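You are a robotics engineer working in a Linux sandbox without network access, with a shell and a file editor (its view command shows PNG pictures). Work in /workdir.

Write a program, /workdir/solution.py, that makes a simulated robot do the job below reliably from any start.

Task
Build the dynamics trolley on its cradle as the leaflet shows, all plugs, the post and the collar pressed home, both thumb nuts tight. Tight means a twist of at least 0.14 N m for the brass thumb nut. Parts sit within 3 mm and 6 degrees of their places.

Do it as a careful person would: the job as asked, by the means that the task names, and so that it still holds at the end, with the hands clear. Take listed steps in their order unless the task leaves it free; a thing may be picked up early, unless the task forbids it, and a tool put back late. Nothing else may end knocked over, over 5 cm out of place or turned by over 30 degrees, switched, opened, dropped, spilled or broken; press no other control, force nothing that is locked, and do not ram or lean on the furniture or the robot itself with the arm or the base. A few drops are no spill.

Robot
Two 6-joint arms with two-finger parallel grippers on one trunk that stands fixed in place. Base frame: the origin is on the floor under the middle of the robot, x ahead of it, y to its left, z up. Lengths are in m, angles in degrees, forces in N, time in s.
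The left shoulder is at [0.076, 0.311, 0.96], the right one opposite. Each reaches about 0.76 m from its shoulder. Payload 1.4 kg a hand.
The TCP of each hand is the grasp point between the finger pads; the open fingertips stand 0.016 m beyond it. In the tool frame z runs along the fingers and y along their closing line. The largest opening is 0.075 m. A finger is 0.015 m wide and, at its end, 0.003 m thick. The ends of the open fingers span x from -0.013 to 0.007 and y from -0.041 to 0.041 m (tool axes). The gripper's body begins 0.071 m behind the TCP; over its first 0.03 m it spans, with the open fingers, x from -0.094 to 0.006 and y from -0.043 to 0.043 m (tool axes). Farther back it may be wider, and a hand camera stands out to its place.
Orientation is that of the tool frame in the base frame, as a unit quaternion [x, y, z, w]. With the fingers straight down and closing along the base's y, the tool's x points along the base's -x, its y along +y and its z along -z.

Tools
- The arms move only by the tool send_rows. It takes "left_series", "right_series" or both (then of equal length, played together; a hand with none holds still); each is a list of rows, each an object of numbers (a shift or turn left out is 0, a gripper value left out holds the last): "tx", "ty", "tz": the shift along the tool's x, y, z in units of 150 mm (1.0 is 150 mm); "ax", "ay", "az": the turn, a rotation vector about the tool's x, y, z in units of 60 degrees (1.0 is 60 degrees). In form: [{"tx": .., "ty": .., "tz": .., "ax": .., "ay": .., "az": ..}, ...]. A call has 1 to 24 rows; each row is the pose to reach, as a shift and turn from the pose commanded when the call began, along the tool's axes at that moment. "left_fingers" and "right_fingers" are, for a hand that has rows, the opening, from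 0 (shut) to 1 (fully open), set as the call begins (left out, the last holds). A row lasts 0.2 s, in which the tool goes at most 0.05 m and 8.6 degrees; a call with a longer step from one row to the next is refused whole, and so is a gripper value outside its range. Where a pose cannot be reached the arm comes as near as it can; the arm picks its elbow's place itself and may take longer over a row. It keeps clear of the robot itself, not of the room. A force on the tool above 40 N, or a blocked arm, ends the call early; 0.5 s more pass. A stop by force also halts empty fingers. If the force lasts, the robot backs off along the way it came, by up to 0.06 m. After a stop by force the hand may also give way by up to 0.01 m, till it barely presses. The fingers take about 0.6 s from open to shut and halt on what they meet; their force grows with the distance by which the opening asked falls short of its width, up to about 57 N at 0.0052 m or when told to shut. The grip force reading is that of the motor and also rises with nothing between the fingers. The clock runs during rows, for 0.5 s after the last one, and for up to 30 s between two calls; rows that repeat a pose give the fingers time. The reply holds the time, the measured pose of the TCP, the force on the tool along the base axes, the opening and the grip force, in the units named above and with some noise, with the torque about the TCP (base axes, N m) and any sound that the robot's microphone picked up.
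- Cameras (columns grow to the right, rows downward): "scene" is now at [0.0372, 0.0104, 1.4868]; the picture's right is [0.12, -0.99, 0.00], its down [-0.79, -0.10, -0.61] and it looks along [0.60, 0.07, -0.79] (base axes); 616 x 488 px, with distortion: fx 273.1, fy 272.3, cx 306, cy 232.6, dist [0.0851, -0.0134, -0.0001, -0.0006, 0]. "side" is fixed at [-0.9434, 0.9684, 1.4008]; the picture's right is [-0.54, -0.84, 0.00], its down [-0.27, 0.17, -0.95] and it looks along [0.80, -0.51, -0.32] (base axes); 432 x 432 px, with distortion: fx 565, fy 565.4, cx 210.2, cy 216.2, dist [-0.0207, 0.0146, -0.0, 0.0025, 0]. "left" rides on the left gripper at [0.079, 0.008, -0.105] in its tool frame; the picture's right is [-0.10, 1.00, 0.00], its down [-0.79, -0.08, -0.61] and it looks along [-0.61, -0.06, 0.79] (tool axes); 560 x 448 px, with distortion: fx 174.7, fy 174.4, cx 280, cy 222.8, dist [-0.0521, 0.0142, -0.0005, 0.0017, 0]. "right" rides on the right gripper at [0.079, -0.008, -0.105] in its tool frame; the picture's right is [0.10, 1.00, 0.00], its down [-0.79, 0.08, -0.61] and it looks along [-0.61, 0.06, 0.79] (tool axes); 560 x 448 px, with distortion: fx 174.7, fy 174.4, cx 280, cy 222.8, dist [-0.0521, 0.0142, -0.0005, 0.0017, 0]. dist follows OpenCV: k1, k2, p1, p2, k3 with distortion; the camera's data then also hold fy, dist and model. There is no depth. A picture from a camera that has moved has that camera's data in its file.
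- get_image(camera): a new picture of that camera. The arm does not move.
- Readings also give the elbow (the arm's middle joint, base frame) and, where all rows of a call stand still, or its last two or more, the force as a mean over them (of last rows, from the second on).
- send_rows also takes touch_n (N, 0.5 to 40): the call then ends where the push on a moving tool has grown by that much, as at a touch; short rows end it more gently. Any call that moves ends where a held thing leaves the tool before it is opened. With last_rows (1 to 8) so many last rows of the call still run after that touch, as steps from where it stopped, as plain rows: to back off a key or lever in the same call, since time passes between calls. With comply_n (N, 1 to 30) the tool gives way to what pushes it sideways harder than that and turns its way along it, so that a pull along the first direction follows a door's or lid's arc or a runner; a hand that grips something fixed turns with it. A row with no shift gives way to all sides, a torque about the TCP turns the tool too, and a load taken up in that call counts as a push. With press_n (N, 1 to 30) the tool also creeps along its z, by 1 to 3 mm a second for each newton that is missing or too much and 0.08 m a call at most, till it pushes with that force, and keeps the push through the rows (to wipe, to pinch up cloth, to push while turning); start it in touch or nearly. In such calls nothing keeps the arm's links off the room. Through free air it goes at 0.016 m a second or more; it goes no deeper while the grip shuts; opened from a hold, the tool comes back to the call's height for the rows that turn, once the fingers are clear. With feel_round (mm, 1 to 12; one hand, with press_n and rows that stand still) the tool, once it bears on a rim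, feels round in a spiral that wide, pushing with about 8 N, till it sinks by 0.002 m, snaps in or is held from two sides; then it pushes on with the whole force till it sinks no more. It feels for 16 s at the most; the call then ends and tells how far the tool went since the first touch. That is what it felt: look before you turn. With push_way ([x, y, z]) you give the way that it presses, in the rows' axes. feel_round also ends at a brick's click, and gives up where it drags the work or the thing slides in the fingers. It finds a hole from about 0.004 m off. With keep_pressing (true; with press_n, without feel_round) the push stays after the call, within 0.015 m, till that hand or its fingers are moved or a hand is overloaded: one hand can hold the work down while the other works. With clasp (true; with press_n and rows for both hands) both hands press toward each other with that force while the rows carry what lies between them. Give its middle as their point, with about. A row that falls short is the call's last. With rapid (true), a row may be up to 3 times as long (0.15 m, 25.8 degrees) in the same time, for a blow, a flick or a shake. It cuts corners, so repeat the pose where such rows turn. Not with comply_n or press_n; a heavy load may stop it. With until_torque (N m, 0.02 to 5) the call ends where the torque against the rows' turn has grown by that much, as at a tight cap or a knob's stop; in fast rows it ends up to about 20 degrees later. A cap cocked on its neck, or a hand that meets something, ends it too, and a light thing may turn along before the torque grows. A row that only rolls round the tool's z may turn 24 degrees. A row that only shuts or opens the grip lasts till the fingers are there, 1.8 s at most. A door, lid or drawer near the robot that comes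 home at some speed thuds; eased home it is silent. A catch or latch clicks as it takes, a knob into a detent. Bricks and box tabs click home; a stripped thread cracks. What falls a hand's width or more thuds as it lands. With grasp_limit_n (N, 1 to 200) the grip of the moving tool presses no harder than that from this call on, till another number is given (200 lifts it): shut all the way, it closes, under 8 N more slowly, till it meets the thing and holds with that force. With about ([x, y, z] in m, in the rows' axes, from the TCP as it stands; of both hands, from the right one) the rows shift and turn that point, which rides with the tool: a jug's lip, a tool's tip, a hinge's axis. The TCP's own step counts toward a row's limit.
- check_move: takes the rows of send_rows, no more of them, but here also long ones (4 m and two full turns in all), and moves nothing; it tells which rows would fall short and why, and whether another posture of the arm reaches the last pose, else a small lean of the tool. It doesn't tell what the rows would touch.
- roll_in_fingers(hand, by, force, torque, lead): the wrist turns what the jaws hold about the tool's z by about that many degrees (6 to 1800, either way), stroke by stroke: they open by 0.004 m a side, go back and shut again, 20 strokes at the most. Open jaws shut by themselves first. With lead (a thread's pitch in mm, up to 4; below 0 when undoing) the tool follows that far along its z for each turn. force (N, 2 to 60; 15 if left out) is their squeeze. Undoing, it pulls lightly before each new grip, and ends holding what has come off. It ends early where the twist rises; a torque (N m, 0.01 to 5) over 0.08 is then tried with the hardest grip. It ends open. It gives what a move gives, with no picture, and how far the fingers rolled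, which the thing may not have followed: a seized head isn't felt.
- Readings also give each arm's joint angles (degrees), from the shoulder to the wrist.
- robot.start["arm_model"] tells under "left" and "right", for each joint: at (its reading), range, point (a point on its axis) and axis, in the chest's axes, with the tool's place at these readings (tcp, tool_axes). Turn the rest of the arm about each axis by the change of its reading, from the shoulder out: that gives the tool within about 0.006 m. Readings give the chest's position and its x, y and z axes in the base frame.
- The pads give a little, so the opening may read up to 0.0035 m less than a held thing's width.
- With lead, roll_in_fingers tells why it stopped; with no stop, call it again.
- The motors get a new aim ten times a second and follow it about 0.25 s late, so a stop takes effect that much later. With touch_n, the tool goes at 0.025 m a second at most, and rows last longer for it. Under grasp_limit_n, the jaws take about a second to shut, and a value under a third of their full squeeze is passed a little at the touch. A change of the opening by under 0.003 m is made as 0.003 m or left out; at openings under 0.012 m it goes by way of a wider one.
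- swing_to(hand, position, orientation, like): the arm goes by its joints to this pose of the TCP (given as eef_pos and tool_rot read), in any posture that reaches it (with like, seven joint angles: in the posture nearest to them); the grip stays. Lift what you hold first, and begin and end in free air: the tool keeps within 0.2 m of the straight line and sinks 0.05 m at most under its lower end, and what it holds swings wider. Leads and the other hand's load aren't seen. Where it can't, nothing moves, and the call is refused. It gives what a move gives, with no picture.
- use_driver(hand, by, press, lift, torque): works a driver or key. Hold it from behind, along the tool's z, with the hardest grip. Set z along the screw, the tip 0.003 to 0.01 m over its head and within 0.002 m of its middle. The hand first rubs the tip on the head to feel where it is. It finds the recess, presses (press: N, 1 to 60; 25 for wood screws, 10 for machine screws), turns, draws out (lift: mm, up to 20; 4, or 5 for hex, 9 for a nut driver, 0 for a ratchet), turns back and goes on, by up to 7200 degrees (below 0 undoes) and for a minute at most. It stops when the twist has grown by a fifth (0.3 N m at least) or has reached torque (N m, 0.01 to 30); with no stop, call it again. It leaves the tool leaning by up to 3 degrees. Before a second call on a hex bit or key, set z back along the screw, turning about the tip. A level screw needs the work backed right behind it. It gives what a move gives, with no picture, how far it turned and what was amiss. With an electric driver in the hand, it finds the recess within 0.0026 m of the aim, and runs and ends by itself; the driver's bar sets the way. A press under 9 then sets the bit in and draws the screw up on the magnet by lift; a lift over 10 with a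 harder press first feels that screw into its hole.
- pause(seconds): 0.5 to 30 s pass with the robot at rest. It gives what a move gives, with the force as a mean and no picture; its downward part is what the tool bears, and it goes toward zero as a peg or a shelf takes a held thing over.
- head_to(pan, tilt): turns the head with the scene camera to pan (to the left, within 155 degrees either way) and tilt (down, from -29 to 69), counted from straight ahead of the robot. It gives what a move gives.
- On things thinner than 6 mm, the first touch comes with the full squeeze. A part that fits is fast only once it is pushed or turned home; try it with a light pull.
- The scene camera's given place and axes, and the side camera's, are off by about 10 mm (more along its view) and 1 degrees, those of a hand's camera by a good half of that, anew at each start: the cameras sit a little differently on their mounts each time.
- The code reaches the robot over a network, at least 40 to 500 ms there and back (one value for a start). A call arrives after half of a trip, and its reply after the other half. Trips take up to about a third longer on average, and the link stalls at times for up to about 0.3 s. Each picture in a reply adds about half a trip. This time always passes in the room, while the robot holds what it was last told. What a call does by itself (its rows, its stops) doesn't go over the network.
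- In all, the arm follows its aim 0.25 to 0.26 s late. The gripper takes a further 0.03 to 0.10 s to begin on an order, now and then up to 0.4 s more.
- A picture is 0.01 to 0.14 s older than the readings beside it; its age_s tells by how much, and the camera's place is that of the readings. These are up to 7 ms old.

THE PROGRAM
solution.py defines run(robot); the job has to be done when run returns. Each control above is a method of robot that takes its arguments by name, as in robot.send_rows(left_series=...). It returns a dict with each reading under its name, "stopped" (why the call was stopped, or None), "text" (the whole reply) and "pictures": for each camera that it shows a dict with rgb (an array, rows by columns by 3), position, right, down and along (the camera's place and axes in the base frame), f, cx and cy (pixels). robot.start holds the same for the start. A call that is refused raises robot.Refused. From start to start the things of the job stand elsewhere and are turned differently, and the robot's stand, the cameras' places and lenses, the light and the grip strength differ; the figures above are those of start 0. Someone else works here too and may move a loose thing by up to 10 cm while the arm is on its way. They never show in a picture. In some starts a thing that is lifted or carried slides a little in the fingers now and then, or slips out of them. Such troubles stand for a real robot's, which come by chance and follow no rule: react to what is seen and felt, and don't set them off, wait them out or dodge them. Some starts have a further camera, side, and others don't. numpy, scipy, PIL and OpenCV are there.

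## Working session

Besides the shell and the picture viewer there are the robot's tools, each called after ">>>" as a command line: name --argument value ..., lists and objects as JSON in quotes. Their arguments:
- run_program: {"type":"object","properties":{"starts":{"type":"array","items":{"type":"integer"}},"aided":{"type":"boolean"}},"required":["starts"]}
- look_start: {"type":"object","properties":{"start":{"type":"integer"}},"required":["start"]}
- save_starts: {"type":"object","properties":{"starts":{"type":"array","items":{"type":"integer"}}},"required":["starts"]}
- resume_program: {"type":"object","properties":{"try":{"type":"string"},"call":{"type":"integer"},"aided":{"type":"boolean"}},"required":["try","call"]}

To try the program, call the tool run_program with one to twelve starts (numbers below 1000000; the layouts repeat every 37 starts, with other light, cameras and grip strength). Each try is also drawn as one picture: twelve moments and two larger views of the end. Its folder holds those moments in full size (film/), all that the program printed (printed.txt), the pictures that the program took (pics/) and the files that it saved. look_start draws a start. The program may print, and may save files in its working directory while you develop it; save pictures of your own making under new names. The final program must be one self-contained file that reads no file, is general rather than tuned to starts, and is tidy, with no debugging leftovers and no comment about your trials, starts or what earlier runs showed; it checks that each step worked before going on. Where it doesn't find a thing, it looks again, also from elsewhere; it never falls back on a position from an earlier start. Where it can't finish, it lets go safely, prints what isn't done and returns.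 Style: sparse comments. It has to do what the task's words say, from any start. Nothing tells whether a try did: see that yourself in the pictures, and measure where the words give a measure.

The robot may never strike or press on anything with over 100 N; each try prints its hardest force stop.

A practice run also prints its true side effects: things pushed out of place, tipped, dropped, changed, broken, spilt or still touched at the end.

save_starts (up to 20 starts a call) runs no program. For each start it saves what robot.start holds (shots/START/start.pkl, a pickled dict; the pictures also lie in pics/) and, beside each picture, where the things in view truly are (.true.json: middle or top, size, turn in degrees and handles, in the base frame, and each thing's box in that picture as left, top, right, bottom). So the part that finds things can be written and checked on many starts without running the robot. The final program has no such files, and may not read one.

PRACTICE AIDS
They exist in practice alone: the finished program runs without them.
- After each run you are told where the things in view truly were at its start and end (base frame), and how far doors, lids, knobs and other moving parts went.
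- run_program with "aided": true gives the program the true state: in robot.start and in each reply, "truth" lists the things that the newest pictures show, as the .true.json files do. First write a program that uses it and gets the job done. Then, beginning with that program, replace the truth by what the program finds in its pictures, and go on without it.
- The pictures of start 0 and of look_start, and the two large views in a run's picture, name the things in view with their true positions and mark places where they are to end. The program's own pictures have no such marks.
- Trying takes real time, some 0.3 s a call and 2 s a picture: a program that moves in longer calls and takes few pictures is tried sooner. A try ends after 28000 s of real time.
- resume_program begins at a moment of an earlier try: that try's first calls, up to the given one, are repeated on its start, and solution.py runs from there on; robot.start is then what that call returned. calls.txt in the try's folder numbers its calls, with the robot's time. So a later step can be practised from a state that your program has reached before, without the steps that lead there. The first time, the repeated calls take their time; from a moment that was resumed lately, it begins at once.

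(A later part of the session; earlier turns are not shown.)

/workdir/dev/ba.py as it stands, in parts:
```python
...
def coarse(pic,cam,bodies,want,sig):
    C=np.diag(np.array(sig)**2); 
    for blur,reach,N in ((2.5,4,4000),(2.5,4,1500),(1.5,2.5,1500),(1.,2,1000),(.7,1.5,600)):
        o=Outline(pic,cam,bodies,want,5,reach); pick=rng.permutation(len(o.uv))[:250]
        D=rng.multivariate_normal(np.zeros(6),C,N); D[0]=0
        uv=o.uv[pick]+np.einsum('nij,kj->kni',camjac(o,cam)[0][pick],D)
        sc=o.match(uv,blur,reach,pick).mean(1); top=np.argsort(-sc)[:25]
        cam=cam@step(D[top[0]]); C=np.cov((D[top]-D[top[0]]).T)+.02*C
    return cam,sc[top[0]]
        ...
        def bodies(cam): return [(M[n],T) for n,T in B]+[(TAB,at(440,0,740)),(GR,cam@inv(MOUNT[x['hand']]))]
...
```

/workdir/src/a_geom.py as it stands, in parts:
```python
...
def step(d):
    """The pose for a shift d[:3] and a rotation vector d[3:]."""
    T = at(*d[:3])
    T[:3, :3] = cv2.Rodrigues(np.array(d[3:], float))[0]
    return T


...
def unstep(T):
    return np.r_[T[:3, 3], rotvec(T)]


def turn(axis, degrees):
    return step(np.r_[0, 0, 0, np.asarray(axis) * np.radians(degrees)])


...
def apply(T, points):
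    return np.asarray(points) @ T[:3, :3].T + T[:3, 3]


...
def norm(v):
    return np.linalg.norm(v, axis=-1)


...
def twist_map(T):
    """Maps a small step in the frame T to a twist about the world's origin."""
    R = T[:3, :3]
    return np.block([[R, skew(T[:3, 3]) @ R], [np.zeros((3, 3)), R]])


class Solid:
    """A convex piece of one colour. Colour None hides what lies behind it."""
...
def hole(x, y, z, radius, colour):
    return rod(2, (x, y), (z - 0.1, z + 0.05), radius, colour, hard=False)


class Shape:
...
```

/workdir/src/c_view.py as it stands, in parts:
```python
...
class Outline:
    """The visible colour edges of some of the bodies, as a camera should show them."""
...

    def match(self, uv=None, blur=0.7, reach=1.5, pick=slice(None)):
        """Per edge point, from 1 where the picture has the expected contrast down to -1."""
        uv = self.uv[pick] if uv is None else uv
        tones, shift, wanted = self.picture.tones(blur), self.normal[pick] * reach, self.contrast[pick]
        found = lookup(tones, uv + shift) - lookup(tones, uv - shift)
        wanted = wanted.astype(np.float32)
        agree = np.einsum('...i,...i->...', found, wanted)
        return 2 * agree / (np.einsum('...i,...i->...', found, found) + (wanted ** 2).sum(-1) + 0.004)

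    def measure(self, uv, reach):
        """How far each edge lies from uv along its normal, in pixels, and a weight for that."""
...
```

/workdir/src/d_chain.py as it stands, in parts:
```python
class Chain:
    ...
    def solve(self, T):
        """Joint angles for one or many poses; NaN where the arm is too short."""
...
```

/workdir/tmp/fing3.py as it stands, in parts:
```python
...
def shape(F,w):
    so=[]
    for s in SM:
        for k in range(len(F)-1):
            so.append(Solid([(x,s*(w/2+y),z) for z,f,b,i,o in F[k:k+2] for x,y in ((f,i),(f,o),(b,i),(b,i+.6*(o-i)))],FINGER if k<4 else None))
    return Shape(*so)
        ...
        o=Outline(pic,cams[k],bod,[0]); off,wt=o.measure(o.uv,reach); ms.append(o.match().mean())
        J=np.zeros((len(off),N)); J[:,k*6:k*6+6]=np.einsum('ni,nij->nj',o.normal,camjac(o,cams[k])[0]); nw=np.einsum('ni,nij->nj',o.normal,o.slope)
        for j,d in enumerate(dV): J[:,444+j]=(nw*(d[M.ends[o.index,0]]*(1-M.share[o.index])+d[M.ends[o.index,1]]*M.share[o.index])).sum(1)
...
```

View /workdir/tmp/a.png

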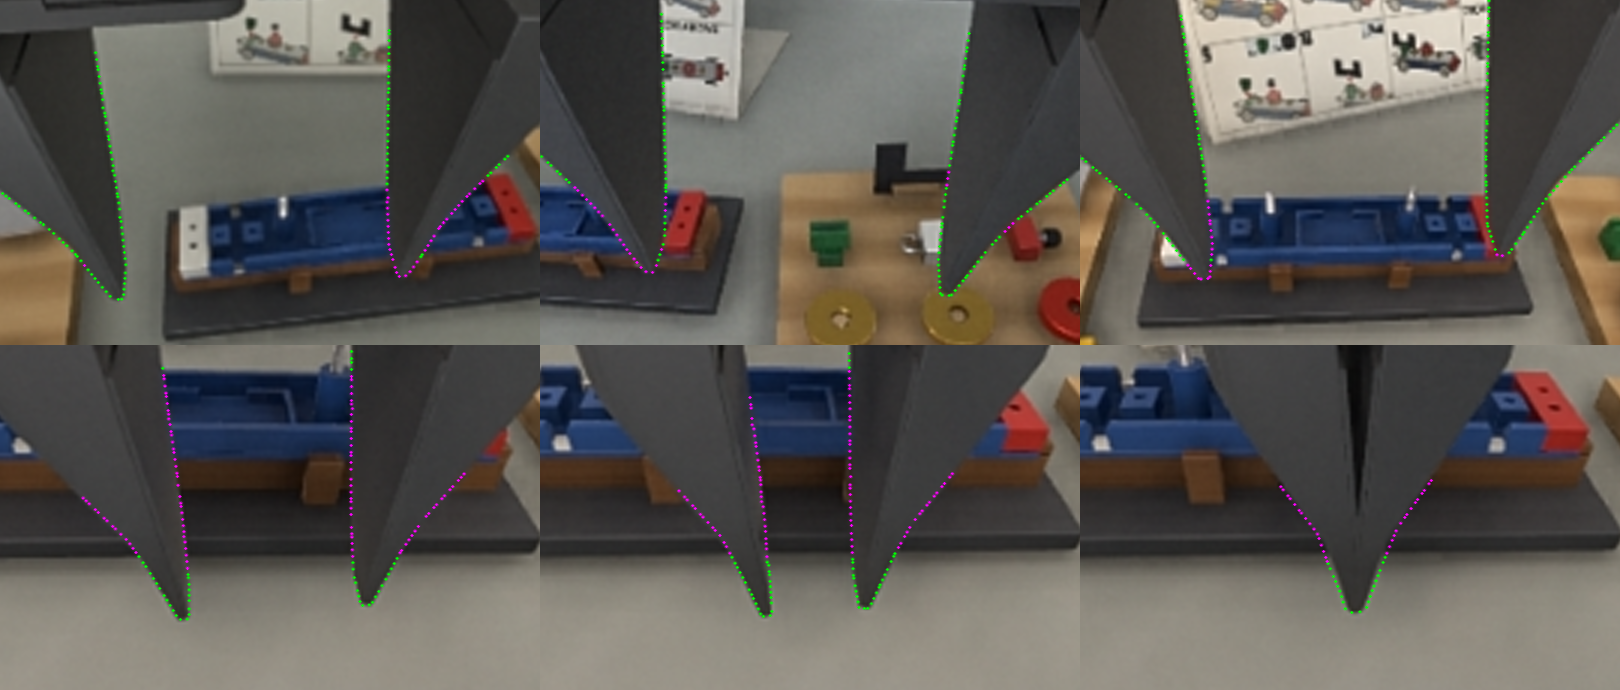

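```bash
cd /workdir
cat > src/b_models.py <<'E'
GREY, WOOD, PLATE, BROWN = (150, 150, 138), (175, 132, 86), (70, 69, 70), (112, 70, 38)
BLUE, WHITE, RED, GREEN = (40, 72, 132), (212, 208, 202), (165, 38, 35), (40, 110, 55)
YELLOW, BRASS, BLACK, IRON = (195, 145, 25), (150, 116, 40), (40, 39, 41), (66, 65, 70)
STEEL, ALLOY, FINGER = (160, 157, 155), (150, 148, 152), (68, 67, 67)
BOTH = (-1, 1)


def pins(*places):
    return [rod(2, p, span, 2, STEEL, tip, drawn=False) for p in places for span, tip in (((-7, 0), 2), ((-7, -10), 0.7))]


def cradle_shape():
    solids = [box(147.7, 58.5, (0, 15.5), PLATE), box(130, 24.6, (15.5, 35.1), BROWN)]
    for s in BOTH:
        solids.append(box((s * 130.5, s * 138.7), 14.6, (15.5, 39.2), BROWN))
        solids += [box((s * 37.5, s * 52.6), (t * 29.5, t * 36.5), (15.5, 39.2), BROWN) for t in BOTH]
    return Shape(*solids)


def chassis_shape():
    solids = [box(130, 29, (35.1, 38.8), BLUE)]
    for s, end, shade in ((-1, WHITE, (85, 82, 76)), (1, RED, (75, 12, 12))):
        solids += [box((s * 110, s * 130), 29, (38.8, 50.7), end), box(84.6, (s * 24.1, s * 29), (38.8, 50.7), BLUE),
                   rod(2, (s * 52, 0), (38.8, 65), 8, BLUE), rod(2, (s * 52, 0), (65, 82.7), 3, STEEL),
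                   box((s * 31, s * 33.3), 17.8, (38.8, 47), BLUE, drawn=False)]
        for t in BOTH:
            x, wall = s * 88 + t * 12.5, (t * 24.1, t * 29)
            solids += [box((x - 7.2, x + 7.2), 8.6, (38.8, 49.2), BLUE), hole(x, 0, 49.2, 2.7, (12, 22, 50)),
                       hole(s * 120, t * 9, 50.7, 2.7, shade), box((s * 91.4, s * 110), wall, (38.8, 50.7), BLUE),
                       box((s * 84.6, s * 91.4), wall, (38.8, 42.8), (185, 182, 176)),
                       box((s * 13, s * 31), (t * 15.6, t * 17.8), (38.8, 47), BLUE, drawn=False)]
    return Shape(*solids)


def hand_shape(hand, opening):
    """The gripper in its tool frame, with its camera and wrist."""
    levels = [(16, 5.8, -4.7, -0.25, 2.4), (6, 6.2, -15.6, -0.05, 3.9), (-4, 5, -23.7, 0.2, 6.5),
              (-16, 6.5, -35.4, 1.1, 8.6), (-30, 6, -47, 1.7, 15), (-50, 6.5, -80, 2, 28)]
    side = 7.8 if hand == 'left' else -7.8
    solids = [box((-94, 7), 44, (-102, -57), None), rod(2, (-44, 0), (-205, -102), 33, None),
              box((-12, 74), (side - 5, side + 5), (-120, -109), None),
              box((73, 100), (side - 13, side + 13), (-129, -106), None)]
    for s in BOTH:
        rings = [[(x, s * (opening / 2 + y), z) for x, y in ((front, face), (front, out), (back, face), (back, 0.4 * face + 0.6 * out))]
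                 for z, front, back, face, out in levels]
        solids += [Solid(rings[k] + rings[k + 1], FINGER, drawn=k < 4) for k in range(5)]
        solids.append(box((-92, 7), (s * (opening / 2 + 2), s * (opening / 2 + 29)), (-70, -50), None))
    return Shape(*solids)


class Kind:
    """A sort of part. holds: (centre, half sizes, axes along which the fingers may close).

    turns: how many turns about z leave it unchanged. travel: from first touch to seated.
    """

    def __init__(self, solids, holds, turns, travel, pressed=False, squeeze=200, flips=False):
        self.shape = Shape(*solids)
        self.holds, self.travel, self.pressed, self.squeeze = holds, travel, pressed, squeeze
        self.round = turns > 2
        self.same = np.array([turn(EZ, 360 * k / turns) @ turn(EX, 180 * f) for f in range(1 + flips) for k in range(turns)])
        self.grips = None


def disc(radius, height, bore, colour, shade, travel, pressed=False):
    solids = [rod(2, (0, 0), (0, height), radius, colour), hole(0, 0, height, bore, shade)]
    return Kind(solids, [((0, 0, height / 2), (0, radius, height / 2), 'y')], 24, travel, pressed)


def make_kinds():
    plug = pins((0, -9), (0, 9))
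    block = [((0, y, 8.8), (8.7, 15.7 - abs(y), 8.8), 'x') for y in (-8, 0, 8)] + [((0, 0, 8.8), (8.7, 15.7, 8.8), 'y')]
    wheels = [rod(2, (0, 0), (-36.5, 36.5), 2.4, (135, 130, 128))]
    for s in BOTH:
        wheels += [rod(2, (0, 0), (s * 36.5, s * 43.8), 23, BLACK), rod(2, (0, 0), (s * 36.4, s * 43.9), 19.8, (190, 183, 172)),
                   rod(2, (0, 0), (s * 31, s * 36.5), 5, (180, 173, 162), drawn=False)]
    deck = [box(105, 27, (0, 6.2), ALLOY), rod(2, (0, 0), (6.2, 13.8), 12.8, BLACK), hole(0, 0, 13.8, 4, (12, 12, 12)),
            box((-100, -80), 20, (6.2, 11), GREEN)]
    for s in BOTH:
        deck += [hole(s * 52, 0, 6.2, 3.3, (60, 55, 52)), hole(-90, s * 9, 11, 2.5, (18, 50, 25))]
    ring = rod(2, (-14, 0), (7.9, 10.1), 8, None)
    return {
        'wheel set': Kind(wheels, [((0, 0, 16.5), (0, 2.4, 8), 'y'), ((0, 0, 40.1), (0, 23, 3.6), 'y'),
                                   ((15, 0, 40.1), (7, 10, 3.7), 'z')], 24, 8, flips=True),
        'ballast': Kind([box(30, 15, (0, 20), IRON)], [((0, 0, 10), (30, 15, 10), 'xy')], 2, 8),
        'keeper': Kind([box(19.8, 8.6, (0, 14), YELLOW)] + pins((-12.5, 0), (12.5, 0)),
                       [((0, 0, 7), (19.8, 8.6, 7), 'xyz'), ((11, 0, 7), (8.8, 8.6, 7), 'y')], 2, 10, True),
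        'tow eye': Kind([box(8.7, 15.7, (0, 17.6), WHITE), ring] + plug, block, 1, 10, True),
        'buffer': Kind([box(8.7, 15.7, (0, 17.6), RED), rod(0, (0, 9), (8.7, 18), 3.8, STEEL),
                        rod(0, (0, 9), (18, 27.3), 7.8, BLACK)] + plug, block, 1, 10, True),
        'deck': Kind(deck, [((0, 0, 3.1), (15, 27, 3.1), 'y'), ((0, 0, 10), (12.8, 0, 3.8), 'x')], 1, 17.7),
        'nut': disc(11, 14, 3.4, BRASS, (45, 30, 10), 11.5),
        'post': Kind([rod(2, (0, 0), (0, 46), 5.6, (128, 124, 122)), rod(2, (0, 0), (-13, 0), 3.8, STEEL)],
                     [((0, 0, 30), (0, 5.6, 15), 'y')], 24, 13, True),
        'brass mass': disc(24, 7, 6.5, BRASS, (110, 85, 55), 46),
        'red mass': disc(24, 11, 6.5, RED, (80, 25, 20), 32),
        'clip': Kind([box(9.6, 13.8, (0, 15.4), GREEN), box(14.8, 7, (12, 31.8), GREEN)] + plug,
                     [((0, 0, 23), (14.8, 7, 8.8), 'xy'), ((0, 0, 7.5), (9.6, 13.8, 7.5), 'xy')], 2, 10, True),
        'collar': disc(12, 14, 6.4, (52, 51, 54), (20, 18, 17), 21, True),
        'card': Kind([box(45, 1, (0, 25.8), BLACK)] + [box((s * 20.2, s * 45), 1, (25.8, 55), BLACK) for s in BOTH],
                     [((32.6, 0, 42), (12.4, 1, 13), 'y'), ((0, 0, 19), (18, 1, 6.8), 'y')], 2, 16),
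    }


ON_ITS_WHEELS = turn(EX, 90)
BOARDS = [
    ([hole(83 + s * 12.5, y, 22, 3.3, (55, 38, 20)) for s in BOTH for y in (-105, -45)],
     [('deck', at(0, 100, 32)), ('ballast', at(-60, 35, 22)), ('wheel set', at(-76, -75, 45) @ ON_ITS_WHEELS),
      ('wheel set', at(2, -75, 45) @ ON_ITS_WHEELS), ('keeper', at(83, -45, 22)), ('keeper', at(83, -105, 22))]),
    ([box(30, (110 + s * 1.5, 110 + s * 9), (22, 34), (160, 120, 78)) for s in BOTH],
     [('card', at(0, 110, 22)), ('clip', at(-85, 45, 22)), ('tow eye', at(-5, 45, 22)), ('buffer', at(65, 45, 22)),
      ('brass mass', at(-80, -25, 32)), ('brass mass', at(0, -25, 32)), ('red mass', at(80, -25, 32)),
      ('nut', at(-85, -100, 22)), ('nut', at(-20, -100, 22)), ('collar', at(35, -100, 22)), ('post', at(85, -100, 22))]),
]
# The leaflet's steps: the part, what carries it, and its place there.
STEPS = [
    ('wheel set', 'chassis', at(88, 0, 45.2) @ ON_ITS_WHEELS), ('wheel set', 'chassis', at(-88, 0, 45.2) @ ON_ITS_WHEELS),
    ('ballast', 'chassis', at(0, 0, 38.8)), ('keeper', 'chassis', at(88, 0, 49.2)), ('keeper', 'chassis', at(-88, 0, 49.2)),
    ('tow eye', 'chassis', at(-120, 0, 50.7)), ('buffer', 'chassis', at(120, 0, 50.7)), ('deck', 'chassis', at(0, 0, 65)),
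    ('nut', 'chassis', at(-52, 0, 71.2)), ('nut', 'chassis', at(52, 0, 71.2)), ('post', 'deck', at(0, 0, 13.8)),
    ('brass mass', 'deck', at(0, 0, 13.8)), ('brass mass', 'deck', at(0, 0, 20.8)), ('red mass', 'deck', at(0, 0, 27.8)),
    ('clip', 'deck', at(-90, 0, 11)), ('collar', 'deck', at(0, 0, 38.8)), ('card', 'clip', at(0, 0, 15.4)),
]
E
cat > src/e_belief.py <<'E'
def spread(shift, degrees):
    """Standard deviations of a pose, from a number or three for its shift and for its turn."""
    return np.r_[np.ones(3) * shift, np.ones(3) * np.radians(degrees)]


class Belief:
    """One Kalman filter over all poses and over the errors of the arms and cameras."""

    def __init__(self):
        self.cover = np.zeros((0, 0))
        self.owners = []
        self.random = np.random.default_rng(0)

    def enrol(self, owner, sigma):
        n = len(self.cover)
        self.cover = np.pad(self.cover, (0, len(sigma)))
        self.cover[n:, n:] = np.diag(np.square(sigma))
        self.owners.append(owner)
        return slice(n, n + len(sigma))

    def nudge(self, change):
        for owner in self.owners:
            owner.nudge(change[owner.slot])

    def save(self):
        return self.cover.copy(), [(owner.parent, owner.local.copy()) for owner in self.owners]

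    def restore(self, saved):
        self.cover = saved[0].copy()
        for owner, (parent, local) in zip(self.owners, saved[1]):
            owner.parent, owner.local = parent, local.copy()

    def between(self, body, other):
        """How the body's pose relative to the other follows the filter's state, in the body's frame."""
        return twist_map(inv(body.pose)) @ (body.twists() - other.twists())

    def doubt(self, body, other):
        A = self.between(body, other)
        return A @ self.cover @ A.T

    def learn(self, A, gap, sigma):
        gain = np.linalg.solve(A @ self.cover @ A.T + np.diag(np.square(sigma)), A @ self.cover).T
        self.nudge(gain @ gap)
        self.cover -= gain @ A @ self.cover
        self.cover = (self.cover + self.cover.T) / 2

    def search(self, picture, camera, bodies, group, anchor):
        """Tries many poses of the group within its doubt; returns the best as a step in the anchor's frame."""
        scene = [(b.shape, b.pose) for b in bodies]
        wanted = [bodies.index(b) for b in group]
        frame, view, doubt = anchor.pose, camera.pose, self.doubt(anchor, camera)
        best, cloud, prior = np.eye(4), 1.7 * doubt, np.linalg.pinv(doubt, 1e-12)
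        for blur, count in ((2.5, 3000), (1.6, 1500), (1.0, 900), (0.7, 500)):
            move = frame @ best @ inv(frame)
            for k in wanted:
                scene[k] = bodies[k].shape, move @ bodies[k].pose
            outline = Outline(picture, view, scene, wanted, 2.0, 1.6)
            if len(outline.uv) < 10:
                break
            pick = self.random.permutation(len(outline.uv))[:200]
            steps = self.random.multivariate_normal(np.zeros(6), cloud, count, check_valid='ignore')
            steps[0] = 0
            shifts = np.einsum('nij,kj->kni', outline.motion()[pick] @ twist_map(frame @ best), steps)
            if blur > 1 and np.median(norm(shifts)) < 1.2 * blur:
                continue
            total = steps + unstep(best)
            score = outline.match(outline.uv[pick] + shifts, blur, 1.2 * blur + 0.7, pick).mean(1)
            top = np.argsort(0.002 * ((total @ prior) * total).sum(1) - score)[:25]
            best, cloud = best @ step(steps[top[0]]), np.cov(steps[top].T) + 0.02 * cloud
        return unstep(best)

    def fit(self, picture, camera, bodies, group):
        """Matches a group that moves as one to the picture; returns how well each body shows."""
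        saved, anchor, n = self.save(), group[0], len(self.cover)
        wanted = [bodies.index(b) for b in group]

        def trace():
            return Outline(picture, camera.pose, [(b.shape, b.pose) for b in bodies], wanted)

        outline, total = trace(), np.zeros(n)
        if len(outline.uv) < 10:
            return {}
        A = self.between(anchor, camera)
        motion = outline.motion() @ twist_map(anchor.pose) @ A
        if np.median(((motion @ self.cover) * motion).sum((1, 2))) > 1.0:
            found = self.search(picture, camera, bodies, group, anchor)
            total = self.cover @ A.T @ np.linalg.solve(A @ self.cover @ A.T + 1e-12 * np.eye(6), found)
            self.nudge(total)
            outline = trace()
        for reach in (3, 2, 2):
            if len(outline.uv) < 10:
                self.restore(saved)
                return {}
            offset, weight = outline.measure(outline.uv, reach)
            across = np.einsum('ni,nij->nj', outline.normal, outline.motion())
            members = [(outline.body == k, bodies[k].twists() - camera.twists()) for k in wanted if k in outline.body]
            change = np.zeros(n)
            for _ in range(4):
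                H, g = np.zeros((n, n)), np.zeros(n)
                for own, twists in members:
                    J, r = across[own], offset[own]
                    w = weight[own] / (1 + ((r - J @ (twists @ change)) / (reach / 3)) ** 2)
                    w /= 0.3 ** 2 * (1 + w.sum() / 60)
                    # Blur may swell or shrink a whole outline, so its size says little.
                    swell = J.T @ w / (w.sum() + 0.25 ** -2)
                    H += twists.T @ (J.T @ (J * w[:, None]) - np.outer(swell, J.T @ w)) @ twists
                    g += twists.T @ (J.T @ (w * r) - swell * (w @ r))
                after = np.linalg.solve(np.eye(n) + self.cover @ H, self.cover)
                change = after @ (g + H @ total) - total
            self.nudge(change)
            total += change
            outline = trace()
            if norm(change @ np.swapaxes(motion, 1, 2)).max() < 0.4:
                break
        match = outline.match() if len(outline.uv) else np.zeros(0)
        if len(match) < 10 or match.mean() < 0.22:
            self.restore(saved)
            return {b: 0.0 for b in group}
        self.cover = (after + after.T) / 2
        return {bodies[k]: match[outline.body == k].mean() for k in wanted if (outline.body == k).sum() >= 8}

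    def see(self, picture, camera, bodies, wanted):
        """Learns from one picture, group by group, the large and well known things first."""
        todo, scores = list(wanted), {}
        while todo:
            anchor = todo[0]
            slack = [np.diag(self.doubt(b, anchor)) @ np.repeat([1, b.shape.radius ** 2], 3) for b in todo]
            group = [b for b, s in zip(todo, slack) if s < 2.0 ** 2]
            scores.update(self.fit(picture, camera, bodies, group))
            todo = [b for b in todo if b not in group]
        return scores


class Body:
    """A rigid thing, placed relative to its parent."""

    def __init__(self, belief, name, shape, parent, local, sigma):
        self.belief, self.name, self.shape, self.parent, self.local = belief, name, shape, parent, local.copy()
        self.slot = belief.enrol(self, sigma)

    @property
    def pose(self):
        return self.local if self.parent is None else self.parent.pose @ self.local

    def nudge(self, change):
        self.local = self.local @ step(change)

    def twists(self):
        out = np.zeros((6, len(self.belief.cover))) if self.parent is None else self.parent.twists()
        out[:, self.slot] = twist_map(self.pose)
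        return out

    def attach(self, parent):
        """Gives the body a new parent and leaves it where it is."""
        F = np.eye(len(self.belief.cover))
        F[self.slot] = self.belief.between(self, parent)
        self.belief.cover = F @ self.belief.cover @ F.T
        self.parent, self.local = parent, inv(parent.pose) @ self.pose

    def loosen(self, sigma, frame=None):
        """Adds doubt, given about the body's middle along the axes of a frame (the world's if None)."""
        axes = at(*apply(self.pose, self.shape.centre) if self.shape else self.pose[:3, 3])
        if frame is not None:
            axes[:3, :3] = frame[:3, :3]
        G = twist_map(inv(self.pose) @ axes) * sigma
        self.belief.cover[self.slot, self.slot] += G @ G.T

    def put(self, parent, local, sigma):
        """Forgets what was known and starts again from this place."""
        self.parent, self.local = parent, local.copy()
        self.belief.cover[self.slot] = self.belief.cover[:, self.slot] = 0
        self.loosen(sigma)
E
python3 - <<'E'
s=open('/workdir/src/c_view.py').read()
s=s.replace('''    def match(self, uv=None''','''    def motion(self):
        """How each edge point's pixel follows a twist of its body about the world's origin."""
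        return np.concatenate([self.slope, np.cross(self.points[:, None], self.slope)], 2)

    def match(self, uv=None''')
open('/workdir/src/c_view.py','w').write(s)
E
python3 - <<'E'
import sys,cv2,numpy as np
ims=[cv2.resize(cv2.imread(f'/workdir/shots/{s}/pics/000_scene.png')[60:380,20:600],None,fx=.69,fy=.69,interpolation=cv2.INTER_AREA) for s in range(0,37,2)][:16]
cv2.imwrite('/workdir/tmp/a.png',np.vstack([np.hstack(ims[i:i+4]) for i in range(0,16,4)]))
E
```

```text
(no output)
```

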